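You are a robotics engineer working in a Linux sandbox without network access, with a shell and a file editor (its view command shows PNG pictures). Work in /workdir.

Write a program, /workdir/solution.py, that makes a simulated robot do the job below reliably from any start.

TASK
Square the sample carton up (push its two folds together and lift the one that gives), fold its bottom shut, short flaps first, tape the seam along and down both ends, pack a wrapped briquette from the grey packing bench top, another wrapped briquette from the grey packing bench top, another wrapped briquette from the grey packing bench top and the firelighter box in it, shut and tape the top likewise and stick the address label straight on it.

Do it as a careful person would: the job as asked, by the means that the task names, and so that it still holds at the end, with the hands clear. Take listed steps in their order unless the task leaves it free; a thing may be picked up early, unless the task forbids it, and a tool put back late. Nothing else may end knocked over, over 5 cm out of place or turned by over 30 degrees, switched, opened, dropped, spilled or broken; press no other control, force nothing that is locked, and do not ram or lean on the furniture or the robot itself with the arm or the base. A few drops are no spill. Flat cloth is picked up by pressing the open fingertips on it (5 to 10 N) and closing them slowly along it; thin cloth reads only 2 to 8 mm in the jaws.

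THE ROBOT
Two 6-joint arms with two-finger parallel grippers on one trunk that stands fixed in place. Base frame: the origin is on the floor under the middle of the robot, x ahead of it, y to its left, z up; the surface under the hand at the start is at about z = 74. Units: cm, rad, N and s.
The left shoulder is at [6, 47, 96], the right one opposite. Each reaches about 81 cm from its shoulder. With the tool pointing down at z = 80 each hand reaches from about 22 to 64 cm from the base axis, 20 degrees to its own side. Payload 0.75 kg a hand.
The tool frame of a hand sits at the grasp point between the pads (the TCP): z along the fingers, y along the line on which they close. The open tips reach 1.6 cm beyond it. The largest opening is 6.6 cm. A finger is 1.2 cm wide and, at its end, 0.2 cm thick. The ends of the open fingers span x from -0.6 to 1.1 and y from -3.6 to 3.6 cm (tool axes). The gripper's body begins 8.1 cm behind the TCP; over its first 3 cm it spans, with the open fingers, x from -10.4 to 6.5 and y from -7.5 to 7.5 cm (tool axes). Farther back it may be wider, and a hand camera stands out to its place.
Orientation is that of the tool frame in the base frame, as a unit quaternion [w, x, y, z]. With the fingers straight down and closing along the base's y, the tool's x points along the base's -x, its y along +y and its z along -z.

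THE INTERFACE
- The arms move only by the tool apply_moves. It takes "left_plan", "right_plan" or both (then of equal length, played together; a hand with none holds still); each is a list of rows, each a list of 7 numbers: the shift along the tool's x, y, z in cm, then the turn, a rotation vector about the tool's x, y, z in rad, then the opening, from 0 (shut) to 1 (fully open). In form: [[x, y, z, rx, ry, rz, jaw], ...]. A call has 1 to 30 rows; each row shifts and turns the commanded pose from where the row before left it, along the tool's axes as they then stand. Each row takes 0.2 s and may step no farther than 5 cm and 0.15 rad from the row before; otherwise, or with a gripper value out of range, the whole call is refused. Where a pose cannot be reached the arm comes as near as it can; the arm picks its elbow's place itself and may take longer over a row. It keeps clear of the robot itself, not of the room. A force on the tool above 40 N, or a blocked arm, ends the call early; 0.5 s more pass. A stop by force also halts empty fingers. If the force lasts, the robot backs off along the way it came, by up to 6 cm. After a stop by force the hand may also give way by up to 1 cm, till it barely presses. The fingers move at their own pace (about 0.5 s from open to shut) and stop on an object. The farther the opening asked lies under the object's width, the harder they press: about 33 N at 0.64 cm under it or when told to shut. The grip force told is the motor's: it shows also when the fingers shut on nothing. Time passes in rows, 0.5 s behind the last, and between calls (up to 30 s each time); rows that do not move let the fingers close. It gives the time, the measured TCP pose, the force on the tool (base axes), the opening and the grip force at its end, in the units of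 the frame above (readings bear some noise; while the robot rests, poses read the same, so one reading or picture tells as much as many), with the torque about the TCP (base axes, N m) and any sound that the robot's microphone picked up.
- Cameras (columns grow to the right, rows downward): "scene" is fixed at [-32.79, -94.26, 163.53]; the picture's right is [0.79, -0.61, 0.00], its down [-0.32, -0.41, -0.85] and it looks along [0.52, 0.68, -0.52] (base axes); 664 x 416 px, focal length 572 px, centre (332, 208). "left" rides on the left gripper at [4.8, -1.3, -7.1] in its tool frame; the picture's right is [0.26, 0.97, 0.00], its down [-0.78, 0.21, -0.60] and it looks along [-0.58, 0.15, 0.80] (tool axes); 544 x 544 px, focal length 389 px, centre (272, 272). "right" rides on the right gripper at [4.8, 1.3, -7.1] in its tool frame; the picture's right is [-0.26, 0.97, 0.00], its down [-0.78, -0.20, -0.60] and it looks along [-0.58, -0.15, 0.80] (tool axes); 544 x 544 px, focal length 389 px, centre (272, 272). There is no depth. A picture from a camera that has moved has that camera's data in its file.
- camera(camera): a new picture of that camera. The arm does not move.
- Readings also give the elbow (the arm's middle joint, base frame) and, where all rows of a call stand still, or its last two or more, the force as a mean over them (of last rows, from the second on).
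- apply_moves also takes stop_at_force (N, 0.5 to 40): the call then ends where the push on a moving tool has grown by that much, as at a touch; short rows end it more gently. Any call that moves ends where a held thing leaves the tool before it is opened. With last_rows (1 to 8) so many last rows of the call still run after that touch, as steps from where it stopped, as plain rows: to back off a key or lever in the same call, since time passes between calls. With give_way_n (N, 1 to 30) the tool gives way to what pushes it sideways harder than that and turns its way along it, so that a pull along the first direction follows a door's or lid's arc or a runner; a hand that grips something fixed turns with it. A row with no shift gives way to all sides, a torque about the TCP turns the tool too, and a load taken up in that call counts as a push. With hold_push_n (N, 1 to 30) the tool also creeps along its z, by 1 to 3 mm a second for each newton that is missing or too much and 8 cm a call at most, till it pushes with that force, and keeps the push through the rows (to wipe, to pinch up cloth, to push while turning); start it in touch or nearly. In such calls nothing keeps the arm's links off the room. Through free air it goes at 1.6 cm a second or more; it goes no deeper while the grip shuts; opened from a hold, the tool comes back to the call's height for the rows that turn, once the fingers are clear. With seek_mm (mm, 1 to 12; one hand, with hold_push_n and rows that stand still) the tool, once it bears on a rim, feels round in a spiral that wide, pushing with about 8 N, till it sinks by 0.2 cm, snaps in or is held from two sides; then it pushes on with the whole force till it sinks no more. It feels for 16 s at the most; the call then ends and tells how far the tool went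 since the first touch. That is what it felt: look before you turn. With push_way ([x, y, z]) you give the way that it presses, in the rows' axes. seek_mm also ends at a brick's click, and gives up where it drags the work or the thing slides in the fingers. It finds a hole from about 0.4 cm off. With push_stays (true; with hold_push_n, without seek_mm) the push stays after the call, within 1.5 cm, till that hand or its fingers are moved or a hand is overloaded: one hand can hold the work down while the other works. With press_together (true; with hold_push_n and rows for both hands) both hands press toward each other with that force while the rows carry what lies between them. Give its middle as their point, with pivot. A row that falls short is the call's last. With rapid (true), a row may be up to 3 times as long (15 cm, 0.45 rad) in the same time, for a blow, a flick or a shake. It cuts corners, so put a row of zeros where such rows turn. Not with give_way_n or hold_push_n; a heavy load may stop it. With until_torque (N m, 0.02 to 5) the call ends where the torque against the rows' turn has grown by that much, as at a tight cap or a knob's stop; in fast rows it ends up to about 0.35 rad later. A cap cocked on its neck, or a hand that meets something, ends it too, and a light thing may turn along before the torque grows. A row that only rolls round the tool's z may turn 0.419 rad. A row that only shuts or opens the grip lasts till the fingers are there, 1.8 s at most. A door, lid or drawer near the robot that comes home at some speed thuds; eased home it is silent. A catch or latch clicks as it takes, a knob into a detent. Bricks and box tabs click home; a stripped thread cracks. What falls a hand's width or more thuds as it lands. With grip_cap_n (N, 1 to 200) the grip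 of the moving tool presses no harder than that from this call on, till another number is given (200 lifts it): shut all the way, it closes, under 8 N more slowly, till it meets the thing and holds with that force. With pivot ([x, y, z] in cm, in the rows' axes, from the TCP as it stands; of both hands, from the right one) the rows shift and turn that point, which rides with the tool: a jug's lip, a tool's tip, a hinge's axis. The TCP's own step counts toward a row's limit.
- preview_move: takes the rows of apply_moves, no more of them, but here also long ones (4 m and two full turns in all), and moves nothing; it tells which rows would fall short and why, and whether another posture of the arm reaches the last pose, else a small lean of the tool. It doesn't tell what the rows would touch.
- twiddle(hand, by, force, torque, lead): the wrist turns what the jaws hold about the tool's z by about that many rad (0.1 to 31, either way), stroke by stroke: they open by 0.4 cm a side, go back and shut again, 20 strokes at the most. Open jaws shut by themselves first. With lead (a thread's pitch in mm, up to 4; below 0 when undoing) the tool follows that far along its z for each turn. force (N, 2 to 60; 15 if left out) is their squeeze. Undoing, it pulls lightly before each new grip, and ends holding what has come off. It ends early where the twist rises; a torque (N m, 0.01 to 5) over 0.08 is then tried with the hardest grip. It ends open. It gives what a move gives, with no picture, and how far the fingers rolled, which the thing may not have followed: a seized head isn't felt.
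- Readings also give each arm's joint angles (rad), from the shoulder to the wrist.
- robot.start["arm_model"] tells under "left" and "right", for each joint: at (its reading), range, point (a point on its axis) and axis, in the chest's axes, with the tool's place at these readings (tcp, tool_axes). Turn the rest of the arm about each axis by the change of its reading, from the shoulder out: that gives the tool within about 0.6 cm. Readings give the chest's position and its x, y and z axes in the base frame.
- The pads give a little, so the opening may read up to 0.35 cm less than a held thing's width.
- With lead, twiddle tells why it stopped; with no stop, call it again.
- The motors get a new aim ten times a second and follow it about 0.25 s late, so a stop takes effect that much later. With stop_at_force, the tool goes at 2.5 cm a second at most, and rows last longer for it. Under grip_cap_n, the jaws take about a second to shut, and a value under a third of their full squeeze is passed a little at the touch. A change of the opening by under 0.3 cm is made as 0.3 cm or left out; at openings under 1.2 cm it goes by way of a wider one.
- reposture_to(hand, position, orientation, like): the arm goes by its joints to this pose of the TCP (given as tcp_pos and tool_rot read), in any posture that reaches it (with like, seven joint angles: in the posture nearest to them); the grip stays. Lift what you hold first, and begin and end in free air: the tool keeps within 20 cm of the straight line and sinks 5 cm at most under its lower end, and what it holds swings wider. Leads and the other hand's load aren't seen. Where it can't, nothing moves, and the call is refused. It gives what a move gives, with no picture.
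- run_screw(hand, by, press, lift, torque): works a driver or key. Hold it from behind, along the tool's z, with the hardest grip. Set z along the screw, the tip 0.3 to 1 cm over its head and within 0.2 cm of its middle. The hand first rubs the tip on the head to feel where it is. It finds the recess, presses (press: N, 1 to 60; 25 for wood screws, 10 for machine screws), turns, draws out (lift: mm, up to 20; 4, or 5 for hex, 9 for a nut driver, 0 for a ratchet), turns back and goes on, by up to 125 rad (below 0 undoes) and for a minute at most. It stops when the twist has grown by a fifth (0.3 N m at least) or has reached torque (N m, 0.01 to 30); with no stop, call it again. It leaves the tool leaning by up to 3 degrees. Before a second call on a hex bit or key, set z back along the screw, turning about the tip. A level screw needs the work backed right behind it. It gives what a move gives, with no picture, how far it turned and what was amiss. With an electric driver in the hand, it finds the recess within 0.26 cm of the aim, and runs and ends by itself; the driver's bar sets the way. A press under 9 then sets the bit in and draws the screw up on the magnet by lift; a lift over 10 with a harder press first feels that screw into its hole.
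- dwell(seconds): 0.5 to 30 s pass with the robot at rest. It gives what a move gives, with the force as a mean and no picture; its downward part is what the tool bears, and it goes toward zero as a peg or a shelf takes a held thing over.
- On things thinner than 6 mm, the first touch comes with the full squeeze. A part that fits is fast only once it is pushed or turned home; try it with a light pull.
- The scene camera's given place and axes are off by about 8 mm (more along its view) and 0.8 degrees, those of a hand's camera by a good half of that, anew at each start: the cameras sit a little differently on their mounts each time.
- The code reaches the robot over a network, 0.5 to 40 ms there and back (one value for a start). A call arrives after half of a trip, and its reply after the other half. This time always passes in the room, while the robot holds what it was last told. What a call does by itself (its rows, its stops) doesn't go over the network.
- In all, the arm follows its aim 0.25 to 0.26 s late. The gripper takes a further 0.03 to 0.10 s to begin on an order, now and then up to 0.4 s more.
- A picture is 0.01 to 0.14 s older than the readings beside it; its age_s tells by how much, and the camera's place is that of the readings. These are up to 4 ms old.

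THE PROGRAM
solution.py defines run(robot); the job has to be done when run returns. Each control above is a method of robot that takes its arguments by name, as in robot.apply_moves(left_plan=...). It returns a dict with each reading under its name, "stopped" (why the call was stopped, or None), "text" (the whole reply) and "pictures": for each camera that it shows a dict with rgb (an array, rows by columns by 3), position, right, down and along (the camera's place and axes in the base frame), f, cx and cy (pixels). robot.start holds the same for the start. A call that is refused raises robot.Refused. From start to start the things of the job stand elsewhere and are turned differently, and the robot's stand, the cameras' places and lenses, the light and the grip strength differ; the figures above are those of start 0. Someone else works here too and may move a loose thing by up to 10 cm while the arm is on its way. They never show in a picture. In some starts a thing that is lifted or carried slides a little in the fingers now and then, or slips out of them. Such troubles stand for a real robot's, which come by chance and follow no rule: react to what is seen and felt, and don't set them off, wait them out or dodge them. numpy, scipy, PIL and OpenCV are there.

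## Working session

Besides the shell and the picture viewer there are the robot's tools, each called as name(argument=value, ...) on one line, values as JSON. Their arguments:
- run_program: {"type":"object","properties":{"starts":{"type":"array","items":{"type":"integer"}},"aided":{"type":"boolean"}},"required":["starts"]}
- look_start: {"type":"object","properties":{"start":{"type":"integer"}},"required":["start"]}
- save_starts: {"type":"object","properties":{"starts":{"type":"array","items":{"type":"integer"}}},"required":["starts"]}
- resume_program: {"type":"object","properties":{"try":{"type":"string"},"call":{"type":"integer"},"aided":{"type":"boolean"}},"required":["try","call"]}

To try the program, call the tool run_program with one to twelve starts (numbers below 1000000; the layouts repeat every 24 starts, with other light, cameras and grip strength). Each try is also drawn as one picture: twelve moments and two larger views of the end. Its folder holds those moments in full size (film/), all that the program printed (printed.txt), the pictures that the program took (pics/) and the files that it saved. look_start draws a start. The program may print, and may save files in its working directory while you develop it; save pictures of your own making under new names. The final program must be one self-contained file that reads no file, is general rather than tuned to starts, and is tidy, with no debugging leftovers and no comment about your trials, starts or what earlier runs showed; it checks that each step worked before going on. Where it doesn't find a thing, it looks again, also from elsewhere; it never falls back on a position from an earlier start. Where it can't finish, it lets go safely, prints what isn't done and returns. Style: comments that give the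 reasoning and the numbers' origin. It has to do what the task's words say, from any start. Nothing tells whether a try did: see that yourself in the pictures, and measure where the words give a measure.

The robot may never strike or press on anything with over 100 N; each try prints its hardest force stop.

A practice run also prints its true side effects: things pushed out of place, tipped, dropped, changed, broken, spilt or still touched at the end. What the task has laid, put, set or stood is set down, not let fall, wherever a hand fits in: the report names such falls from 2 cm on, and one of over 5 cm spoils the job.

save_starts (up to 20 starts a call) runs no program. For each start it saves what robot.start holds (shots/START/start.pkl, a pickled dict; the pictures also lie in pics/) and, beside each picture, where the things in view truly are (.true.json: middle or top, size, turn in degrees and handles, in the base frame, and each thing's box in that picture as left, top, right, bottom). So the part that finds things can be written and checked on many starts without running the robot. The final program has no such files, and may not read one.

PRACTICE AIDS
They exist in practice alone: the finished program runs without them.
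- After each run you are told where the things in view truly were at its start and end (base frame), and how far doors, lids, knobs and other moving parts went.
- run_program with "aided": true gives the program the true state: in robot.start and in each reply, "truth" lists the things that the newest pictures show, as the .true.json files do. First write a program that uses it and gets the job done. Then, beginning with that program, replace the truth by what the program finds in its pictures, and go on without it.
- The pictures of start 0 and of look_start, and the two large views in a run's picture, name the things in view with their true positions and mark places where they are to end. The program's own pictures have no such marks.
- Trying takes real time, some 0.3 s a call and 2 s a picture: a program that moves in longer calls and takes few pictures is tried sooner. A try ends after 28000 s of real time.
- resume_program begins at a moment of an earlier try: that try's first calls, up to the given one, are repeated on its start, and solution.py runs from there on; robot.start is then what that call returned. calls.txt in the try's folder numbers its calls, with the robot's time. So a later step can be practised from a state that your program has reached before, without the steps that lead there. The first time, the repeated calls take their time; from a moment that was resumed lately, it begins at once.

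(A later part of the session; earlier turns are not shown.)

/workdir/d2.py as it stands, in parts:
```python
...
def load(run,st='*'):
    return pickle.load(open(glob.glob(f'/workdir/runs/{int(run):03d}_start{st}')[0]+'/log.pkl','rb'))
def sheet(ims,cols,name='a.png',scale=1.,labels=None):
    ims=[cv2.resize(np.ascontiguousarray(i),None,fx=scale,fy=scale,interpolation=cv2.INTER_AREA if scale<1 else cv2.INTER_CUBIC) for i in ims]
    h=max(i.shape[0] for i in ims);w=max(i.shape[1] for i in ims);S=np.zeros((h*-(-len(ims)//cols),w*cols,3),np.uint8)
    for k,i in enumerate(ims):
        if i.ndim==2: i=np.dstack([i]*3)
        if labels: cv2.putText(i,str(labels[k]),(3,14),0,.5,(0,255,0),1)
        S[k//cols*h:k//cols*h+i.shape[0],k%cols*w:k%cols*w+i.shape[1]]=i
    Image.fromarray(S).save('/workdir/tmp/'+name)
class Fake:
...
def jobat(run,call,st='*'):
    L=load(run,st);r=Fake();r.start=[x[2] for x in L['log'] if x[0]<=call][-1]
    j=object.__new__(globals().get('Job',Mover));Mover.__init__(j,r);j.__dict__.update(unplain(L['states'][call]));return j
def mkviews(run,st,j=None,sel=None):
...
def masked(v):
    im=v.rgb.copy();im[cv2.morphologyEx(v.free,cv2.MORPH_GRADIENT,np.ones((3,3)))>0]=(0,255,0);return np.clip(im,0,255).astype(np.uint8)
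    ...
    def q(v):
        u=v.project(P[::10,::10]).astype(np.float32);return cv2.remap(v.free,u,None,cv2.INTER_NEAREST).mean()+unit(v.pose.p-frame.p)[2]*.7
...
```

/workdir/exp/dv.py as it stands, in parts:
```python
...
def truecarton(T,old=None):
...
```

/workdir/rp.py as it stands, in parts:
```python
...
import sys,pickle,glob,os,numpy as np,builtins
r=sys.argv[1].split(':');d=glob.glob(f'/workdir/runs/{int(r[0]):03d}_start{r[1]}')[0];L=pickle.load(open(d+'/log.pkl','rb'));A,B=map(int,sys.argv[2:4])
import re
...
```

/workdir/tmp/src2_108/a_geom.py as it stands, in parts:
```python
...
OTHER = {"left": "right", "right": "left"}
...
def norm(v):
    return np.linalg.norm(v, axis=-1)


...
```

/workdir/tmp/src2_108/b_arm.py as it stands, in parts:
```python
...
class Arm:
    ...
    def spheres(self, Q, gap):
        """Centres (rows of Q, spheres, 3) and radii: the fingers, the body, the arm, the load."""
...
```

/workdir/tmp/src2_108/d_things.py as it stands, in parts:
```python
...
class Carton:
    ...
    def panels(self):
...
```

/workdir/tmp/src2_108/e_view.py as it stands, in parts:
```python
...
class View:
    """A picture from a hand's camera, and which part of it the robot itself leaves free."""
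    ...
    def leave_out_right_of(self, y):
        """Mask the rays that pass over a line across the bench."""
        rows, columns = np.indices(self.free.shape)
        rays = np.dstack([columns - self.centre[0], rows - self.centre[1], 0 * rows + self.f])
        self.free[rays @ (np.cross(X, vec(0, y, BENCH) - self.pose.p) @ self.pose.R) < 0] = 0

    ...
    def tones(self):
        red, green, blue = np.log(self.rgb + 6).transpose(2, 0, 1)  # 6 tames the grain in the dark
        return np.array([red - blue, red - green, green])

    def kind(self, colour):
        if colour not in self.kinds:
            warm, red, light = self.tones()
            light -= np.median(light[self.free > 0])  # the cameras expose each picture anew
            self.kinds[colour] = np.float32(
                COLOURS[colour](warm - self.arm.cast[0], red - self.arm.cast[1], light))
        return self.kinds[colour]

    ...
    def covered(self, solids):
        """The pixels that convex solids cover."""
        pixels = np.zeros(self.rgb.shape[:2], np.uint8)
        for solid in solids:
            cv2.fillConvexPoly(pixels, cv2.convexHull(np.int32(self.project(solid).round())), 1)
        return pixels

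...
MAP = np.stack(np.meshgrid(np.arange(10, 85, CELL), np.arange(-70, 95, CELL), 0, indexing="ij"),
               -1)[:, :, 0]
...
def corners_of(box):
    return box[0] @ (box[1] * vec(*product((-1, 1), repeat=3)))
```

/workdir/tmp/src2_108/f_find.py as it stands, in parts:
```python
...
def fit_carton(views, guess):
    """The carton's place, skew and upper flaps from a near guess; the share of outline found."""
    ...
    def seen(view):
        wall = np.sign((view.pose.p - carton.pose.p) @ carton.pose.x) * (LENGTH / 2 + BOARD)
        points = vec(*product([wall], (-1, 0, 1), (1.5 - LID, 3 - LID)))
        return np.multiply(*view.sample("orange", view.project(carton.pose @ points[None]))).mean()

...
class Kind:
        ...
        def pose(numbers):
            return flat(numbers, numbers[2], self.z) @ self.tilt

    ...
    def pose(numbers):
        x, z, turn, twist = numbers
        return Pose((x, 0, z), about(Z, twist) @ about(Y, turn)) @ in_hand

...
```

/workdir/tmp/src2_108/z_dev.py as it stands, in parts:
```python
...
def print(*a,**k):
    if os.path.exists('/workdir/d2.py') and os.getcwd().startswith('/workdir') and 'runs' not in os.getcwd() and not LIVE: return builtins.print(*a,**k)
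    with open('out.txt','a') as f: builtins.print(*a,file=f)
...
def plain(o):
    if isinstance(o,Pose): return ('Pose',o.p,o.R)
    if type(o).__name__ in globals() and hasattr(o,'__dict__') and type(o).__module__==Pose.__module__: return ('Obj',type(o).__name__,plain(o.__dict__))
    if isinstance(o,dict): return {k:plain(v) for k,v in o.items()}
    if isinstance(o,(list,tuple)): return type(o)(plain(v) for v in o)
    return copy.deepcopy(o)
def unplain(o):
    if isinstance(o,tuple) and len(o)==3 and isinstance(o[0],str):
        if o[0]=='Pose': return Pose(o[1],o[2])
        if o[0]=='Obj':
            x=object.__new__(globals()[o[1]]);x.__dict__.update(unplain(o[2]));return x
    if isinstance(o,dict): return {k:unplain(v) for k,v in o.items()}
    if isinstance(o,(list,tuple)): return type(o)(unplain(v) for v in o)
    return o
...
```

run_program(starts=[219,209], aided=true)

```text
start 219: the program ran to its end; ended at 514 s after 300 calls; force stops 0; side effects: none; picture: runs/109_start219/film.png
truly, at the start (base frame, cm): wrapped briquette middle [29.9, -13.8, 75.9], turned -15.0 degrees; sample carton inside top [34.6, 29.6, 81.8], turned -78.0 degrees; wrapped briquette middle [27.6, -25.0, 75.9], turned -136.0 degrees; wrapped briquette middle [26.5, -3.2, 75.9], turned -23.0 degrees; firelighter box middle [40.0, -24.5, 75.5], turned -141.0 degrees; address label middle [47.0, -10.4, 81.5], turned -53.0 degrees; sample carton back bottom flap middle [33.5, 14.0, 75.1], turned to 0.0 degrees (shut 90.0, open 0.0); sample carton back wall middle [42.2, 15.9, 75.1], turned to 178.0 degrees (shut 90.0, open 0.0); sample carton right bottom flap middle [34.6, 10.6, 74.4], turned to -0.0 degrees (shut 90.0, open 0.0); sample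 carton right wall middle [42.9, 12.4, 74.4], turned to 2.0 degrees (shut 90.0, open 0.0); sample carton front bottom flap middle [30.3, 28.6, 74.2], turned to 0.0 degrees (shut 90.0, open 0.0); label feeder middle [49.1, -8.8, 77.7], turned -53.0 degrees; sample carton back top flap middle [50.8, 17.8, 75.1], turned to 0.0 degrees (shut 90.0, open 0.0); sample carton left bottom flap middle [29.9, 32.1, 74.8], turned to 0.0 degrees (shut 90.0, open 0.0); sample carton left wall middle [38.2, 34.0, 74.8], turned to 2.0 degrees (shut 90.0, open 0.0); sample carton right top flap middle [51.2, 14.3, 74.4], turned to -0.0 degrees (shut 90.0, open 0.0)
truly, at the end (base frame, cm): sample carton middle [34.5, 28.3, 89.5], turned -120.0 degrees; wrapped briquette middle [29.8, -33.7, 75.9], turned 30.0 degrees; sample carton inside top [38.4, 26.1, 81.9], turned -120.0 degrees; wrapped briquette middle [27.6, -25.0, 75.9], turned -136.0 degrees; wrapped briquette middle [29.9, -13.8, 75.9], turned -15.0 degrees; firelighter box middle [40.0, -24.5, 75.5], turned -141.0 degrees; address label middle [47.0, -10.4, 81.5], turned -53.0 degrees; sample carton front top flap middle [26.8, 32.8, 89.5], turned to 0.5 degrees (shut 90.0, open 0.0); sample carton front bottom flap middle [42.2, 23.8, 89.6], turned to -1.1 degrees (shut 90.0, open 0.0); sample carton left top flap middle [32.7, 42.0, 81.8], turned to 0.0 degrees (shut 90.0, open 0.0); sample carton left wall middle [40.0, 37.7, 81.8], turned to 87.4 degrees (shut 90.0, open 0.0); sample carton left bottom flap middle [41.7, 32.3, 82.0], turned to 96.7 degrees (shut 90.0, open 0.0); sample carton right top flap middle [21.4, 22.7, 81.9], turned to 0.0 degrees (shut 90.0, open 0.0); sample carton right bottom flap middle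 [34.3, 19.5, 81.7], turned to 96.3 degrees (shut 90.0, open 0.0); sample carton right wall middle [28.7, 18.4, 81.9], turned to 87.4 degrees (shut 90.0, open 0.0); red tape gun middle [38.7, 53.1, 76.9], turned 11.0 degrees
truly, parts that move: sample carton back bottom flap turns from 90 (shut) to 0 (open) degrees: 0 at the start, -1 to 0 on the way, -0.2 at the end; sample carton back wall turns from 90 (shut) to 0 (open) degrees: 178 at the start, 45 to 178 on the way, 92.6 at the end; sample carton right bottom flap turns from 90 (shut) to 0 (open) degrees: -0 at the start, -0 to 172 on the way, 96.3 at the end; sample carton right wall turns from 90 (shut) to 0 (open) degrees: 2 at the start, 2 to 135 on the way, 87.4 at the end; sample carton front bottom flap turns from 90 (shut) to 0 (open) degrees: 0 at the start, -1.5 to 0.1 on the way, -1.1 at the end; sample carton back top flap turns from 90 (shut) to 0 (open) degrees: 0 at the start, 0 to 1.4 on the way, 1.1 at the end; sample carton left bottom flap turns from 90 (shut) to 0 (open) degrees: 0 at the start, 0 to 172 on the way, 96.7 at the end; sample carton left wall turns from 90 (shut) to 0 (open) degrees: 2 at the start, 2 to 135 on the way, 87.4 at the end

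start 209: the program ran to its end; ended at 549 s after 289 calls; force stops 0; side effects: none; picture: runs/109_start209/film.png
truly, at the start (base frame, cm): wrapped briquette middle [29.1, -17.4, 75.9], turned -23.0 degrees; sample carton inside top [32.4, 27.6, 81.8], turned -81.0 degrees; wrapped briquette middle [31.8, -3.8, 75.9], turned 6.0 degrees; wrapped briquette middle [43.1, -18.9, 75.9], turned 153.0 degrees; firelighter box middle [44.4, -31.7, 75.5], turned -60.0 degrees; address label middle [45.1, -5.7, 81.5], turned -94.0 degrees; sample carton back wall middle [39.1, 13.5, 75.1], turned to 178.0 degrees (shut 90.0, open 0.0); sample carton back bottom flap middle [30.3, 12.1, 75.1], turned to 0.0 degrees (shut 90.0, open 0.0); sample carton right wall middle [39.6, 10.0, 74.4], turned to 2.0 degrees (shut 90.0, open 0.0); sample carton back top flap middle [47.9, 14.8, 75.1], turned to 0.0 degrees (shut 90.0, open 0.0); sample carton left wall middle [36.3, 31.8, 74.8], turned to 2.0 degrees (shut 90.0, open 0.0); sample carton front bottom flap middle [28.0, 26.9, 74.2], turned to 0.0 degrees (shut 90.0, open 0.0); sample carton right bottom flap middle [31.2, 8.7, 74.4], turned to -0.0 degrees (shut 90.0, open 0.0); sample carton left bottom flap middle [27.9, 30.5, 74.8], turned to 0.0 degrees (shut 90.0, open 0.0); sample carton right top flap middle [48.0, 11.3, 74.4], turned to -0.0 degrees (shut 90.0, open 0.0); sample carton front top flap middle [45.6, 29.6, 74.2], turned to 0.0 degrees (shut 90.0, open 0.0)
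truly, at the end (base frame, cm): sample carton middle [29.6, 24.0, 86.6], turned -117.0 degrees; wrapped briquette middle [29.1, -17.4, 75.9], turned -23.0 degrees; sample carton inside top [36.5, 20.6, 91.1], turned -117.0 degrees; wrapped briquette middle [31.8, -3.8, 75.9], turned 6.0 degrees; wrapped briquette middle [43.1, -18.9, 75.9], turned 153.0 degrees; firelighter box middle [44.4, -31.7, 75.5], turned -60.0 degrees; address label middle [45.1, -5.7, 81.5], turned -94.0 degrees; sample carton front bottom flap middle [32.3, 22.6, 94.0], turned to 52.4 degrees (shut 90.0, open 0.0); sample carton left bottom flap middle [39.5, 27.0, 90.8], turned to 97.5 degrees (shut 90.0, open 0.0); sample carton left wall middle [41.4, 30.3, 86.6], turned to 87.6 degrees (shut 90.0, open 0.0); sample carton back bottom flap middle [40.3, 17.9, 94.0], turned to 53.1 degrees (shut 90.0, open 0.0); sample carton right bottom flap middle [33.2, 13.6, 90.8], turned to 97.2 degrees (shut 90.0, open 0.0); sample carton left top flap middle [41.4, 30.3, 78.2], turned to 0.0 degrees (shut 90.0, open 0.0); sample carton back wall middle [43.1, 16.6, 86.6], turned to 92.4 degrees (shut 90.0, open 0.0); sample carton front top flap middle [29.6, 24.0, 77.8], turned to 0.3 degrees (shut 90.0, open 0.0); sample carton right wall middle [31.3, 10.3, 86.6], turned to 87.6 degrees (shut 90.0, open 0.0)
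truly, parts that move: sample carton back wall turns from 90 (shut) to 0 (open) degrees: 178 at the start, 45 to 178 on the way, 92.4 at the end; sample carton back bottom flap turns from 90 (shut) to 0 (open) degrees: 0 at the start, -1.7 to 90.3 on the way, 53.1 at the end; sample carton right wall turns from 90 (shut) to 0 (open) degrees: 2 at the start, 2 to 135 on the way, 87.6 at the end; sample carton back top flap turns from 90 (shut) to 0 (open) degrees: 0 at the start, -2.3 to 3.2 on the way, 1.5 at the end; sample carton left wall turns from 90 (shut) to 0 (open) degrees: 2 at the start, 2 to 135 on the way, 87.6 at the end; sample carton front bottom flap turns from 90 (shut) to 0 (open) degrees: 0 at the start, -1.6 to 90.2 on the way, 52.4 at the end; sample carton right bottom flap turns from 90 (shut) to 0 (open) degrees: -0 at the start, -0 to 172 on the way, 97.2 at the end; sample carton left bottom flap turns from 90 (shut) to 0 (open) degrees: 0 at the start, 0 to 172 on the way, 97.5 at the end
```

```bash
cd /workdir; sed -n '/== 3/,$p' runs/109_start219/out.txt | grep -E "T#|carton|!!|==|fold|crease|ROOM" | cut -c1-130
```

```text
== 3 fold the bottom's short flaps @119 t=246.2
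  #125 carton [36.1 18.4 88.0] 88 [0 0 0 0] sh 0.87 err [-0.2 -0.3 -0.1 -0.4] true 88 [nan nan 0 -0]
  #138 carton [37.0 20.0 64.7] 91 [-0 0 1 -2] sh 0.85 err [-0.2 -0.4 0.0 -1.0] true 90 [0 0 0 -0]
   T#143 0 [37.2 20.4 86.6 65.6] z [-0.  0. -1.] 90 [0 0 0 2] [nan 0 nan -0]
   T#145 1 [37.4 20.8 86.7 65.0] z [ 0.  0. -1.] 86 [0 10 0 12] [nan 0 nan -0]
   T#147 2 [37.4 20.9 86.6 64.7] z [-0.  0. -1.] 86 [0 30 0 34] [nan 0 nan -0]
   T#149 3 [37.5 20.8 86.6 64.4] z [ 0.  0. -1.] 86 [-0 54 -1 55] [nan 0 nan -0]
   T#151 4 [37.6 20.7 86.6 64.2] z [-0. -0. -1.] 87 [-2 79 -1 73] [nan 0 nan -0]
   T#153 5 [37.6 20.7 86.6 64.2] z [-0. -0. -1.] 87 [-2 89 -1 81] [nan 0 nan -0]
   T#155 6 [37.6 20.7 86.6 64.1] z [ 0.  0. -1.] 88 [-2 114 -1 103] [nan 0 nan -0]
   T#157 7 [37.6 20.7 86.6 64.1] z [ 0.  0. -1.] 88 [-2 98 -1 96] [nan 0 nan -0]
   T#159 8 [37.5 20.7 86.6 64.0] z [-0.  0. -1.] 88 [-2 88 -1 87] [nan 0 nan -0]
   T#161 9 [37.5 20.7 86.6 64.0] z [-0.  0. -1.] 88 [-2 69 -1 68] [nan 0 nan -0]
   T#163 10 [37.5 20.7 86.6 64.1] z [-0.  0. -1.] 87 [-2 58 -1 53] [nan 0 nan -0]
   T#165 11 [37.5 20.7 86.6 64.1] z [-0.  0. -1.] 87 [-2 58 -1 53] [nan 0 nan -0]
  #171 carton [37.3 20.4 63.6] 88 [-2 60 82 55] sh 0.93 err [-0.3 -0.3 0.0 -0.5] true 87 [-2 58 -1 53]
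   T#174 0 [37.5 20.7 86.6 64.1] z [-0.  0. -1.] 87 [-2 58 -1 53] [-0 0 1 nan]
   T#176 1 [37.5 20.7 86.6 64.0] z [-0.  0. -1.] 87 [-2 74 -1 53] [-0 0 1 nan]
   T#178 2 [37.5 20.7 86.6 64.1] z [ 0.  0. -1.] 88 [-2 128 -1 53] [-0 0 1 nan]
   T#180 3 [37.4 20.7 86.8 63.9] z [-0.01 -0.01 -1.  ] 87 [-2 145 -1 53] [0 0 1 nan]
   T#182 4 [37.4 20.5 86.6 64.7] z [ 0.  0. -1.] 86 [-2 172 -1 53] [0 0 1 nan]
   T#185 0 [37.9 21.4 86.6 64.7] z [ 0.  0. -1.] 86 [-1 146 -1 53] [0 0 1 nan]
   T#187 1 [37.9 21.4 86.6 64.6] z [ 0.  0. -1.] 87 [-1 129 -1 53] [0 0 1 nan]
   T#189 2 [37.9 21.4 86.6 64.6] z [ 0.  0. -1.] 87 [-1 129 -1 53] [0 0 1 nan]
   T#191 3 [37.9 21.4 86.6 64.6] z [ 0.  0. -1.] 87 [-1 129 -1 53] [0 0 1 nan]
   T#193 4 [37.9 21.4 86.6 64.6] z [ 0.  0. -1.] 87 [-1 129 -1 53] [0 0 1 nan]
   T#195 5 [37.9 21.4 86.6 64.6] z [ 0.  0. -1.] 87 [-1 129 -1 53] [0 0 1 nan]
   T#199 0 [37.9 21.4 86.6 64.6] z [-0. -0. -1.] 87 [-1 129 -1 53] [0 nan 1 -0]
   T#201 1 [37.9 21.4 86.6 64.5] z [-0. -0. -1.] 87 [-1 122 -1 69] [0 nan 1 -0]
   T#203 2 [38.0 21.2 86.6 64.4] z [-0. -0. -1.] 87 [-1 98 -1 130] [0 nan 1 -0]
   T#205 3 [37.7 20.6 86.7 64.6] z [ 0.    0.01 -1.  ] 87 [-1 97 -1 142] [0 nan 1 -0]
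   T#207 4 [37.7 20.7 86.6 64.6] z [-0. -0. -1.] 87 [-1 97 -1 172] [0 nan 1 -0]
   T#210 0 [37.5 20.4 86.6 64.2] z [-0. -0. -1.] 87 [-1 97 -1 145] [0 nan 1 -0]
   T#212 1 [37.5 20.4 86.6 64.2] z [-0. -0. -1.] 87 [-1 97 -1 127] [0 nan 1 -0]
   T#214 2 [37.3 19.8 86.6 64.1] z [-0. -0. -1.] 87 [-1 97 -1 98] [0 nan 1 -0]
   T#216 3 [37.3 19.8 86.6 64.1] z [-0. -0. -1.] 87 [-1 97 -1 98] [0 nan 1 -0]
   T#218 4 [37.3 19.8 86.6 64.1] z [-0. -0. -1.] 87 [-1 97 -1 98] [0 nan 1 -0]
   T#220 5 [37.3 19.8 86.6 64.1] z [ 0. -0. -1.] 87 [-1 97 -1 98] [nan nan 1 -0]
== 4 fold the bottom's long flaps @220 t=371.4
  #233 carton [37.0 19.5 63.6] 88 [-2 98 94 101] sh 0.65 err [-0.3 -0.3 0.0 -0.5] true 87 [-1 97 -1 98]
  #266 carton [37.0 19.5 63.6] 88 [53 98 94 101] sh 0.12 err [2.7 -8.6 4.8 4.0] true 87 [-1 97 -0 96]
  !! #266  < wrapped fold_long see_carton see_carton>
Trying to fold the bottom's long flaps: the carton is not to be made out.
  #280 carton [37.0 19.5 63.6] 88 [53 98 94 101] sh 0.13 err [2.7 -8.6 4.8 4.0] true 87 [-1 97 -0 96]
  !! #280  < wrapped fold_long stand see_carton see_carton>
Trying to fold the bottom's long flaps: the carton is not to be made out.
  #294 carton [37.0 19.5 63.6] 88 [53 98 94 101] sh 0.13 err [2.7 -8.6 4.8 4.0] true 87 [-1 97 -0 96]
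  !! #294  < wrapped fold_long stand see_carton see_carton>
Trying to fold the bottom's long flaps: the carton is not to be made out.
```

```bash
cd /workdir && cat src2/e_view.py | sed -n 1,210p; sed -n 1,60p src2/f_find.py
```

```text
# ----------------------------------------------------------------------------------------------
# Pictures: colour classes, a coarse search from above, and a fine fit of outlines
# ----------------------------------------------------------------------------------------------

# Corners of a finger as its own camera sees it (tool frame, y outward from the pad).
FINGER_OUTLINE = vec((-.4, 0, 1.7), (.9, 0, 1.7), (.9, .4, 1.7), (3.2, .4, -4.3), (3.2, 3, -4.3),
                     (3.2, 4.5, -7), (-3, 4.5, -9), (-3, .3, -4.3), (-3, .3, -9), (3, .3, -7.5))
RING = np.array([heading(a) for a in range(0, 360, 20)])


def ramp(value, low, high):
    return np.clip((value - low) / (high - low), 0, 1)


def blurred(picture):
    return cv2.GaussianBlur(picture, (0, 0), 2.5)


# Colour classes, from the logarithms of red over blue (warm), of red over green (red) and of the
# brightness (light), each counted from the grey bench's. Ratios do not change with shade or
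# exposure. Warm and red measure 0.55 and 0.2 on card, 1.3 and 0.45 on tape, 1.7 and 0.75 on the
# firelighter box, 1.1 and 1.0 on the gun's plastic.
COLOURS = {
    "warmth": lambda warm, red, light: warm + red,
    "warm": lambda warm, red, light: ramp(warm, .2, .42),
    "pale": lambda warm, red, light: ramp(warm, .42, .2),
    "card": lambda warm, red, light: ramp(warm, .2, .42) * ramp(warm, 1.1, .85),
    "orange": lambda warm, red, light: ramp(warm, .8, 1.05) * ramp(warm - red, .3, .5),
    "red": lambda warm, red, light: ramp(red, .3, .7) * ramp(warm - red, .65, .35),
    "solid": lambda warm, red, light: np.minimum(ramp(warm, .15, .45) + ramp(light, .1, -1.5), 1),
    "printed": lambda warm, red, light: ramp(blurred(abs(light - blurred(light))), .02, .08),
    "light": lambda warm, red, light: np.clip(light, -1, 1.2),
}


class View:
    """A picture from a hand's camera, and which part of it the robot itself leaves free."""

    def __init__(self, picture, arm, q, gap, other):
        self.arm, self.q, self.gap, self.other = arm, q, gap, other
        self.f, self.centre = picture["f"], vec(picture["cx"], picture["cy"]) - .5
        self.rgb = cv2.GaussianBlur(picture["rgb"].astype(np.float32), (0, 0), .7)
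        self.kinds = {}
        self.place()
        self.mask()

    def place(self):
        self.pose = self.arm.tool(self.q) @ self.arm.camera

    def mask(self, load=True):
        """Leave out the own fingers and the other arm, with a margin of 8 pixels."""
        parts = [self.arm.tool(self.q) @ ((FINGER_OUTLINE + self.gap / 2 * Y) * vec(1, side, 1))
                 for side in (1, -1)]
        for centre, radius in zip(self.other[0][0, :None if load else ARM], self.other[1] + .6):
            if (centre - self.pose.p) @ self.pose.z > radius + .5:
                facing = Pose(centre, axes(centre - self.pose.p, self.pose.x))
                parts.append(facing @ (radius * RING))
        self.free = 1 - cv2.dilate(self.covered(parts), np.ones((17, 17), np.uint8))

    def leave_out_right_of(self, y):
        """Mask the rays that pass over a line across the bench."""
        rows, columns = np.indices(self.free.shape)
        rays = np.dstack([columns - self.centre[0], rows - self.centre[1], 0 * rows + self.f])
        self.free[rays @ (np.cross(X, vec(0, y, BENCH) - self.pose.p) @ self.pose.R) < 0] = 0

    def project(self, points):
        local = (points - self.pose.p) @ self.pose.R
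        return self.centre + self.f * local[..., :2] / np.maximum(local[..., 2:], .5)

    def sees(self, point):
        column, row = self.project(point).astype(int)
        inside = 0 <= min(row, column) and max(row, column) < len(self.free)
        return inside and self.free[row, column]

    def tones(self):
        red, green, blue = np.log(self.rgb + 6).transpose(2, 0, 1)  # 6 tames the grain in the dark
        return np.array([red - blue, red - green, green])

    def kind(self, colour):
        if colour not in self.kinds:
            warm, red, light = self.tones()
            light -= np.median(light[self.free > 0])  # the cameras expose each picture anew
            self.kinds[colour] = np.float32(
                COLOURS[colour](warm - self.arm.cast[0], red - self.arm.cast[1], light))
        return self.kinds[colour]

    def sample(self, colour, pixels):
        """The colour class at a 2-d array of pixels, and whether they are free."""
        pixels = np.float32(pixels)
        return (cv2.remap(self.kind(colour), pixels, None, cv2.INTER_LINEAR),
                cv2.remap(self.free, pixels, None, cv2.INTER_NEAREST) > 0)

    def covered(self, solids):
        """The pixels that convex solids cover."""
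        pixels = np.zeros(self.rgb.shape[:2], np.uint8)
        for solid in solids:
            cv2.fillConvexPoly(pixels, cv2.convexHull(np.int32(self.project(solid).round())), 1)
        return pixels

    def outline(self, solids, colour, reach):
        """Look, within `reach` pixels of the outline of convex solids, for where a colour ends.

        Gives points of the outline as mixes of the solids' corners, their outward normals, the
        edge's place along these, and the number of points at which it was looked for.
        """
        corners, first, mixes, normals = self.project(np.vstack(solids)), 0, [], []
        for solid in solids:
            own = np.float32(corners[first:first + len(solid)])
            a = first + cv2.convexHull(own, returnPoints=False)[:, 0]
            b, first = np.roll(a, -1), first + len(solid)
            if ((solid - self.pose.p) @ self.pose.z).min() > 1:
                ends = np.r_[0, np.cumsum(norm(corners[b] - corners[a]))]
                k, t = np.divmod(np.interp(np.arange(4, ends[-1], 8), ends, range(len(ends))), 1)
                a, b, pick = a[k.astype(int)], b[k.astype(int)], np.eye(len(corners))
                mixes += list(pick[a] + t[:, None] * (pick[b] - pick[a]))
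                normals += list(unit(corners[b] - corners[a])[:, ::-1] * (1, -1))
        mixes, normals = np.array(mixes + [np.zeros(len(corners))]), vec(*normals, (0, 0))
        steps = np.arange(-reach - 3, reach + 3.1, .5)
        lines = (mixes @ corners)[:, None] + steps[:, None] * normals[:, None]
        value, free = self.sample(colour, lines)
        inside = cv2.remap(self.covered(solids), np.float32(lines), None, cv2.INTER_NEAREST)
        sought = (free[:, abs(steps) <= 3].all(1) & ~inside[:, abs(steps - 4) <= 2].any(1)
                  & ((mixes @ np.vstack(solids))[:, 0] > 18.5))  # the robot's plate hides the rest
        drop = -gaussian_filter1d(value, 2, order=1) * minimum_filter1d(free, 13)
        best = (drop * (1 - .4 * abs(steps) / reach)).argmax(1)
        found = sought & (drop.max(1) > .06)  # a sharp, full step drops by 0.2
        places = (lines[np.arange(len(best)), best] * normals).sum(1)
        return mixes[found], normals[found], places[found], sought.sum()


def fit(views, shape, colour, guess, spread, reaches=(24, 16, 10, 6, 4)):
    """Fit the numbers of shape(numbers), a list of convex solids, to its outlines in the views.

    Gauss-Newton with Cauchy weights; `spread` tells how far each number may be from its guess.
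    Also gives the share of the outline that was found in place, and the numbers' uncertainty.
    """
    moved, each = np.zeros(len(guess)), np.eye(len(guess))
    for reach in reaches:
        solids = shape(guess + moved * spread)
        edges = [view.outline(solids, colour, reach) for view in views]

        def misses(change):
            corners = np.vstack(shape(guess + (moved + change) * spread))
            return np.concatenate([(view.project(mixes @ corners) * normals).sum(1) - places
                                   for view, (mixes, normals, places, _) in zip(views, edges)])

        miss, step = misses(0), 0 * moved
        slopes = np.column_stack([(misses(.01 * e) - miss) / .01 for e in each])
        for width in np.linspace(reach, reach / 5, 8):
            # Neighbouring points err alike, so each counts as good to a few pixels only.
            weighted = slopes.T / (1 + ((miss + slopes @ step) / width) ** 2) / (1 + reach / 3) ** 2
            spreads = np.linalg.inv(weighted @ slopes + each)
            step = -spreads @ (weighted @ miss + moved)
        moved = moved + step
    share = (abs(misses(0)) < 2).sum() / (10 + sum(edge[3] for edge in edges))
    return guess + moved * spread, share, spread * np.sqrt(np.diag(spreads))


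# The bench as a map with cells of 0.5 cm.
CELL = .5
MAP = np.stack(np.meshgrid(np.arange(10, 85, CELL), np.arange(-70, 95, CELL), 0, indexing="ij"),
               -1)[:, :, 0]


def from_above(views, colour, z, unseen=.25):
    """The map of a colour class at height z, each cell mainly from the nearest camera."""
    total, weight = unseen * 1e-9, 1e-9
    for view in views:
        value, free = view.sample(colour, view.project(MAP + z * Z))
        near = free * (MAP[..., 0] > 18) * (30 / norm(MAP + z * Z - view.pose.p)) ** 12
        total, weight = total + near * value, weight + near
    return np.float32(total / weight)


def search(layers, bearings, allowed=1.0):
    """Where a pattern fits best. Gives its score (1 at most), place and bearing.

    Each layer is a map and a pattern(u, v), which is 1 where the map should be high, -1 where
    it should be low and else 0, in the thing's own axes.
    """
    u, v = np.meshgrid(*[np.arange(-26, 26.1, CELL)] * 2, indexing="ij")
    best = (-9, MAP[0, 0], 0)
    for b in bearings:
        score = 0
        for plan, pattern in layers:
            signs = pattern(u * cos(b) + v * sin(b), v * cos(b) - u * sin(b))
            kernel = (signs > 0) / (signs > 0).sum() - (signs < 0) / (signs < 0).sum()
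            score = score + cv2.filter2D(plan, -1, np.float32(kernel)) * allowed / len(layers)
        if score.max() > best[0]:
            best = score.max(), MAP[np.unravel_index(score.argmax(), score.shape)], b
    return best


def patch(half_u, half_v, rim, at=(0, 0), rounded=0.0):
    """The pattern of a rectangle, grown by `rounded`, within a rim of another colour."""
    def pattern(u, v):
        out = np.hypot(np.maximum(abs(u - at[0]) - half_u, 0),
                       np.maximum(abs(v - at[1]) - half_v, 0))
        return 2 * (out <= rounded) - (out < rounded + rim)
    return pattern


# ----------------------------------------------------------------------------------------------
# Finding the carton, the loose things and the room in pictures
# ----------------------------------------------------------------------------------------------

def corners_of(box):
    return box[0] @ (box[1] * vec(*product((-1, 1), repeat=3)))


def flat_carton(x, y, degrees):
    return Carton(Pose((x, y, BENCH + .56), axes(heading(degrees - 90), y=Z)), 2)


def find_flat_carton(views):
    # The carton is always laid out across the bench, with its top flaps away from the packer.
    score, p, b = search([(from_above(views, "card", BENCH + 1), patch(18.5, 12.65, 2.5))],
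                         range(30, 151, 3))
    if score < .45:
        raise Trouble("the flat carton is not to be seen")
    return vec(p[0], p[1], b)


def calibrate(arms, views, guess):
    """Fit both arms' errors, and the flat carton's place, to the carton's outlines.

    The spreads are those that the task gives for the cameras' mounts; those of the joints and
    shoulders are what such fits find.
    """
    spread = np.r_[np.radians([1, .3, .3, 3, 1.5, 2.5]), .5, .5, .25, [.006] * 3, [.5] * 3]

    def shape(numbers):
        for arm, own in zip(arms, numbers[3:].reshape(-1, 15)):
            arm.offset, arm.shift = own[:6], own[6:9]
            arm.camera = Pose(arm.mount.p + own[12:], rot(own[9:12]) @ arm.mount.R)
        for view in views:
            view.place()
        return [corners_of(box) for box in flat_carton(*numbers[:3]).panels()]

    numbers, share, _ = fit(views, shape, "warm", np.r_[guess, np.zeros(15 * len(arms))],
                            np.r_[3, 3, 6, np.tile(spread, len(arms))],
                            (60, 45, 30, 20, 12, 8, 5, 4))
    if share < .6:
        shape(0 * numbers)
        raise Trouble("the pictures of the flat carton do not agree")
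    for view in views:
        view.mask()
    return flat_carton(*numbers[:3])


def fit_carton(views, guess):
    """The carton's place, skew and upper flaps from a near guess; the share of outline found."""
    def carton(numbers):
        new = guess.moved(vec(*numbers[:2], 0), numbers[2]).skewed(guess.skew + numbers[3])
        if new.up:
            new.flaps[new.up] += numbers[4:]
        return new

    loose = np.where(guess.flaps[guess.up or TOP] == 90, .1, (15, 8, 15, 8))  # 90 is held shut
    skew = .1 if guess.skew < 3 or guess.up == TOP else 3 if guess.up else 10
    numbers, share, _ = fit(views, lambda n: [corners_of(box) for box in carton(n).panels()],
                            "warm", np.zeros(8), np.r_[2, 2, 8, skew, loose])
    numbers[4:] *= loose > 1
    return carton(numbers), share


def shows_tape(views, carton):
    """How well the ends of the bottom's tape are seen where this carton would have them.
```

```bash
cd /workdir && sed -n 60,112p src2/f_find.py; cat > tmp/q1.py <<'E'
exec(open('d2.py').read())
L=load(109,219)
ims=[]
for n in (171,233):
    j=jobat(109,n,219)
    V=mkviews(109,219,j,lambda p:n-14<p['n']<=n)
    print(n,[v.n for v in V],j.arms['left'].cast,j.arms['right'].cast)
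    for v in V:
        v.leave_out_right_of(MAP[j.usable,1].min())
        ims+=[masked(v),np.uint8(255*v.kind('warm'))]
sheet(ims,4,scale=.6)
E
./py tmp/q1.py
```

```text
    """How well the ends of the bottom's tape are seen where this carton would have them.

    Nothing else tells which way up it stands: the outline is the same.
    """
    def seen(view):
        wall = np.sign((view.pose.p - carton.pose.p) @ carton.pose.x) * (LENGTH / 2 + BOARD)
        points = vec(*product([wall], (-1, 0, 1), (1.5 - LID, 3 - LID)))
        return np.multiply(*view.sample("orange", view.project(carton.pose @ points[None]))).mean()

    return max(map(seen, views))


def swing_flaps(views, guess):
    """Swing each upper flap to where the carton covers most card and least else in the views."""
    carton = copy.deepcopy(guess)
    worths = [view.free * (view.kind("card") - 3 * view.kind("pale")) for view in views]

    def worth(i, degrees):
        carton.flaps[carton.up][i] = degrees
        solids = [corners_of(box) for box in carton.panels()]
        # A flap in full view sweeps some 300 pixels a degree; a hidden one stays as guessed.
        return (sum(each[view.covered(solids) > 0].sum() for view, each in zip(views, worths))
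                - 40 * abs(degrees - guess.flaps[carton.up][i]))

    for i in (0, 2, 1, 3, 0, 2) if carton.up else ():
        angles = [guess.flaps[carton.up][i], *range(-60 if i % 2 == 0 else -12, 85, 6)]
        carton.flaps[carton.up][i] = max(angles, key=partial(worth, i))
    return carton


def place_carton(views, guess):
    """Shift and turn a guess, by up to 14 cm and 40 degrees, till most of it looks like card."""
    shifts = vec(*product(np.arange(-14, 15), np.arange(-14, 15), [0]))
    best = -1, guess
    for degrees in range(-40, 41, 5):
        points = guess.moved(0, degrees).points()[None] + shifts[:, None]
        seen = [view.sample("warm", view.project(points)) for view in views]
        score = sum(np.where(free, value, .8).mean(1) for value, free in seen)
        if score.max() > best[0]:
            best = score.max(), guess.moved(shifts[score.argmax()], degrees)
    return best[1]


class Kind:
    """How a kind of thing is found, and the room it takes, in its own frame at height z.

    marks: (colour, height, pattern) for the search; solids, colour: for the fit of its outline;
    boxes: pairs of opposite corners, while it lies; spheres, width: while it is in the jaws;
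    tilt: its frame's turn out of the level.
    """

    def __init__(self, z, marks, bearings, solids, colour, boxes=(), spheres=(), width=0.0,
                 tilt=Pose()):
171 [168, 171] [-0.13 -0.06] [-0.1  -0.04]
233 [224, 227, 230, 233] [-0.13 -0.06] [-0.1  -0.04]
```

View /workdir/tmp/a.png

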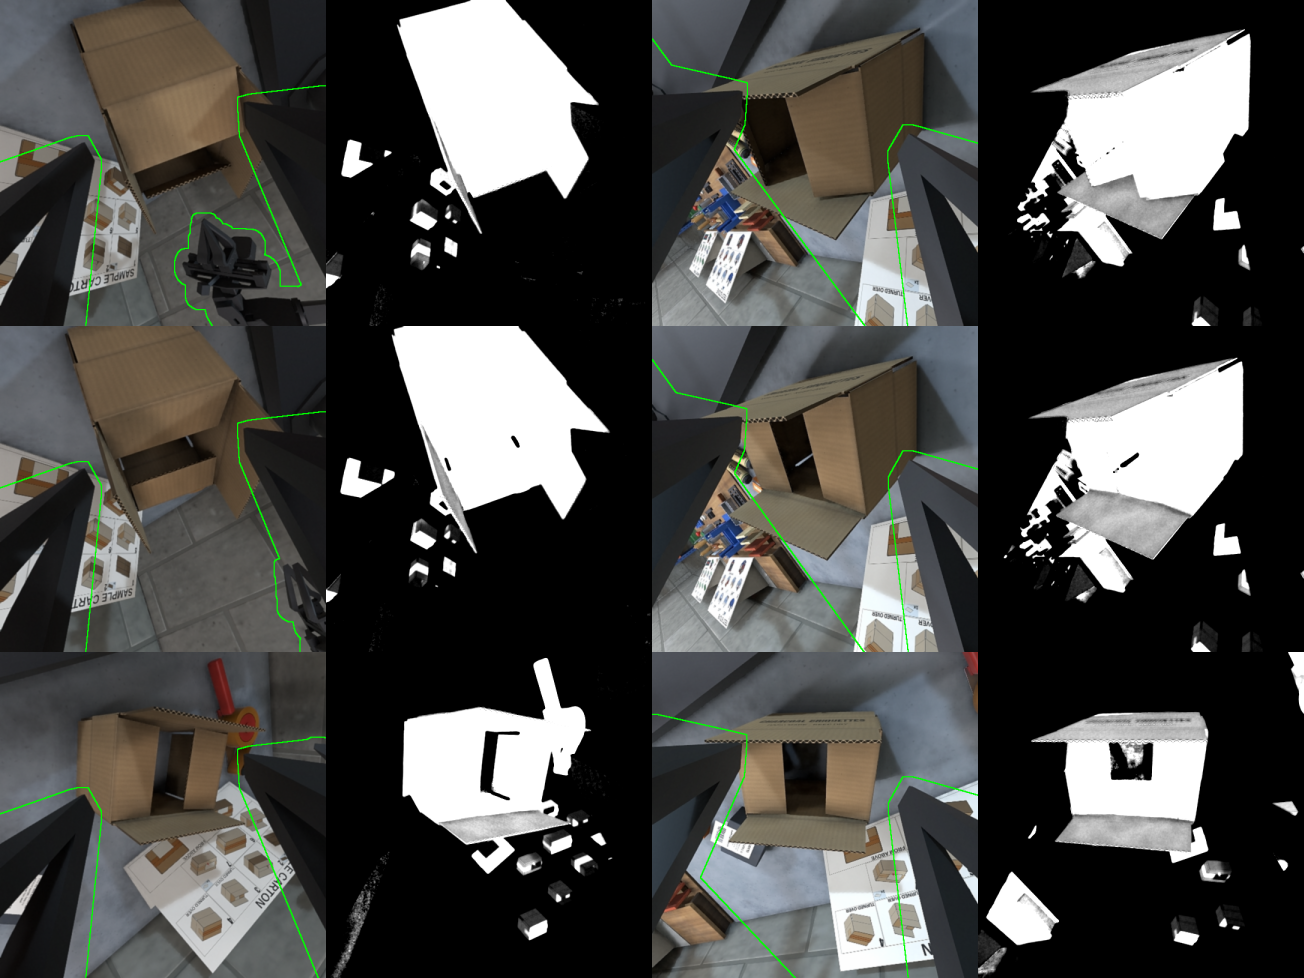

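```bash
cd /workdir && ls -la runs/*/log.pkl | awk '{s+=$5} END {print NR, s/1e9}'; ls runs/*/log.pkl | sed 's/runs\///;s/\/log.pkl//;s/_start/:/' | tr '\n' ' ' | cut -c1-3000; df -h . | tail -1
```

```text
196 13.2724
004:10 004:13 004:18 005:18 006:18 007:18 008:18 009:18 010:18 011:18 012:18 013:18 014:18 015:18 016:18 017:18 018:18 019:18 020:18 021:18 022:18 023:18 024:18 025:18 026:18 027:18 028:18 029:18 030:18 031:18 032:18 033:18 034:18 035:18 036:18 037:18 038:18 039:18 040:18 041:18 042:18 043:18 044:18 045:18 046:18 047:18 048:18 049:18 050:18 051:18 052:18 053:18 054:18 055:18 056:18 057:18 058:18 059:18 060:18 061:18 062:24 062:25 062:26 062:27 062:28 062:30 062:31 062:33 062:39 062:44 063:27 064:27 065:27 066:27 067:27 068:27 069:27 070:27 071:27 072:27 073:27 074:27 075:27 076:27 077:53 077:56 077:58 077:59 077:60 077:61 077:64 077:65 077:67 077:69 077:70 077:71 078:72 078:74 078:78 078:79 078:81 078:84 078:86 078:87 078:89 078:90 078:93 078:94 079:72 080:84 081:100 081:101 081:103 081:104 081:105 081:108 081:110 081:116 081:117 081:96 081:97 081:99 082:101 083:101 084:108 085:104 086:104 087:104 088:101 089:101 090:101 091:120 091:121 091:122 091:125 091:127 091:129 091:130 091:132 091:135 091:137 091:139 091:141 092:121 093:120 094:141 095:120 096:141 097:144 097:145 097:146 097:149 097:151 097:153 097:154 097:156 097:159 097:161 097:163 097:165 098:165 099:171 099:172 099:174 099:176 099:179 099:181 099:182 099:184 099:186 099:188 099:190 099:191 100:171 101:171 102:171 103:171 105:192 105:198 105:201 105:204 105:205 105:206 105:207 105:208 105:209 105:210 105:211 105:213 106:207 107:101 107:141 107:192 107:210 109:209 109:219 
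/dev/vda        252G   27G   55G  34% /
```

```bash
cd /workdir && cat > tmp/q2.py <<'E'
exec(open('d2.py').read())
import os
part=int(sys.argv[1]);seen={}
for f in sorted(glob.glob('runs/*/log.pkl')):
    r,s=f.split('/')[1].split('_start');r=int(r)
    if r in(62,77,78,81,91,97,99,105,109): seen[int(s)]=r
out=[]
for s,r in sorted(seen.items())[part::2]:
    try: L=load(r,s)
    except Exception as e: print(s,e);continue
    P=[p for p in L['pics'] if p['cam']!='scene'];got=[]
    for a,b in zip(P,P[1:]):
        if a['cam']=='right' and b['cam']=='left' and b['n']-a['n']<7 and b['truth'] and b['n'] in L['states']:
            st=unplain({k:L['states'][b['n']].get(k) for k in('carton','arms','usable')});C=st['carton']
            if C is None or not C.up: continue
            T={}
            for p in(a,b):
                for t in p['truth'] or []: T[t['name'].replace('sample carton ','')]=t
            if not any('flap' in k for k in T): continue
            TC=truecarton(T,C)
            if norm(TC.pose.p-C.pose.p)>3 or abs(TC.pose.z[2])<.99: continue
            key=(C.up,)+tuple(np.nan_to_num(TC.flaps[C.up]/20).round())
            if key in got: continue
            got.append(key)
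            out.append(dict(s=s,r=r,n=b['n'],pics=[{k:v for k,v in p.items() if k!='truth'} for p in(a,b)],st=plain(st),T=plain(TC)))
    print(s,len(got),end='; ',flush=True)
pickle.dump(out,open(f'tmp/cs{part}.pkl','wb'))
E
time (./py tmp/q2.py 0 & ./py tmp/q2.py 1; wait); ls -la tmp/cs?.pkl
```

```text
25 0; 24 0; 27 0; 26 0; 30 0; 28 0; 33 0; 31 0; 44 0; 39 0; 56 10; 53 8; 59 8; 58 13; 61 13; 65 0; 60 11; 69 3; 71 8; 64 10; 67 8; 74 13; 70 6; 72 0; 79 13; 78 13; 84 0; 87 13; 90 13; 81 13; 94 13; 86 13; 97 14; 89 13; 100 13; 93 14; 103 14; 96 14; 105 0; 110 14; 99 14; 101 5; 117 8; 121 0; 125 0; 129 6; 104 12; 132 0; 137 0; 108 0; 116 14; 141 13; 120 6; 122 0; 145 13; 127 13; 130 0; 149 13; 135 14; 139 0; 153 14; 144 7; 156 14; 146 13; 161 14; 151 13; 165 12; 154 13; 172 13; 159 13; 176 14; 163 13; 171 0; 181 15; 174 13; 184 14; 179 13; 188 13; 182 14; 191 14; 186 13; 190 13; 198 14; 192 12; 204 13; 201 13; 206 13; 205 14; 208 14; 207 14; 209 5; 210 14; 213 13; 211 12; 219 3; -rw-r--r-- 1 agent agent 778272882 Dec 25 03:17 tmp/cs0.pkl
-rw-r--r-- 1 agent agent 792923831 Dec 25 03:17 tmp/cs1.pkl
real	0m15.466s
user	0m23.486s
sys	0m4.415s
```

```bash
cd /workdir && cat > tmp/q3.py <<'E'
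exec(open('d2.py').read())
def getviews(c):
    st=unplain(c['st']);arms=st['arms'];V=[]
    for p in c['pics']:
        h=p['cam'];r=p['read'];q=lambda h:np.delete(r[h+'_joint angles'],2);o=OTHER[h]
        v=View(p,arms[h],q(h),r[h+'_finger_gap'],arms[o].spheres(q(o),r[o+'_finger_gap']));v.leave_out_right_of(MAP[st['usable'],1].min());V.append(v)
    return V,st['carton'],unplain(c['T'])
if __name__=='__main__':
  D=pickle.load(open(f'tmp/cs{sys.argv[1]}.pkl','rb'));done=set()
  for c in D:
    if c['s'] in done: continue
    done.add(c['s']);V,G,T=getviews(c);T.flaps={k:np.nan_to_num(v) for k,v in T.flaps.items()};T=fit_carton(V,T)[0];o=f"{c['s']:4d}"
    for v in V:
        w=cv2.GaussianBlur(v.tones()[0]-v.arm.cast[0],(0,0),2);m=v.covered([corners_of(b) for b in T.panels()])
        i=(cv2.erode(m,np.ones((9,9)))>0)&(v.free>0);e=(cv2.dilate(m,np.ones((121,121)))>0)&(cv2.dilate(m,np.ones((13,13)))==0)&(v.free>0)
        o+='  in %.2f %.2f out %.2f %.2f'%(*np.percentile(w[i],(4,50)),*np.percentile(w[e],(70,85)))
    print(o)
E
(./py tmp/q3.py 0 > tmp/o1 & ./py tmp/q3.py 1 > tmp/o2; wait); cat tmp/o1 tmp/o2 | sort -k9 -n | head -14; echo; cat tmp/o1 tmp/o2 | sort -k7 -n | tail -8; echo;  cat tmp/o1 tmp/o2 | sort -k3 -n | head -5
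```

```text
  60  in 0.52 0.55 out 0.03 0.13  in 0.33 0.62 out 0.07 0.13
 219  in 0.51 0.54 out 0.14 0.15  in 0.34 0.60 out 0.07 0.09
  87  in 0.52 0.56 out 0.12 0.14  in 0.35 0.65 out 0.08 0.11
 172  in 0.49 0.52 out 0.13 0.14  in 0.35 0.64 out 0.07 0.09
 211  in 0.51 0.55 out 0.08 0.14  in 0.36 0.64 out 0.08 0.10
 213  in 0.50 0.54 out 0.13 0.14  in 0.36 0.61 out 0.07 0.10
  59  in 0.53 0.57 out 0.09 0.15  in 0.37 0.65 out 0.09 0.13
  67  in 0.51 0.55 out 0.10 0.14  in 0.37 0.65 out 0.09 0.14
  86  in 0.50 0.53 out 0.11 0.13  in 0.37 0.62 out 0.07 0.09
  97  in 0.51 0.54 out 0.12 0.14  in 0.37 0.62 out 0.08 0.11
 116  in 0.52 0.56 out 0.14 0.15  in 0.37 0.65 out 0.08 0.10
 161  in 0.50 0.53 out 0.12 0.13  in 0.37 0.59 out 0.08 0.12
 163  in 0.51 0.54 out 0.09 0.14  in 0.37 0.64 out 0.08 0.12
 179  in 0.51 0.55 out 0.13 0.15  in 0.37 0.63 out 0.08 0.10

 101  in 0.52 0.56 out 0.14 0.16  in 0.44 0.63 out 0.10 0.13
 117  in 0.52 0.56 out 0.14 0.16  in 0.40 0.64 out 0.09 0.11
 129  in 0.50 0.55 out 0.14 0.16  in 0.40 0.65 out 0.08 0.10
 144  in 0.51 0.54 out 0.12 0.16  in 0.39 0.60 out 0.10 0.14
 165  in 0.53 0.58 out 0.15 0.16  in 0.43 0.65 out 0.10 0.12
  81  in 0.50 0.57 out 0.15 0.17  in 0.40 0.66 out 0.08 0.11
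 141  in 0.53 0.57 out 0.14 0.17  in 0.39 0.63 out 0.10 0.13
 201  in 0.52 0.56 out 0.14 0.17  in 0.38 0.66 out 0.09 0.11

 172  in 0.49 0.52 out 0.13 0.14  in 0.35 0.64 out 0.07 0.09
  81  in 0.50 0.57 out 0.15 0.17  in 0.40 0.66 out 0.08 0.11
  86  in 0.50 0.53 out 0.11 0.13  in 0.37 0.62 out 0.07 0.09
  89  in 0.50 0.56 out 0.09 0.14  in 0.41 0.65 out 0.09 0.12
  96  in 0.50 0.56 out 0.14 0.15  in 0.48 0.64 out 0.10 0.13
```

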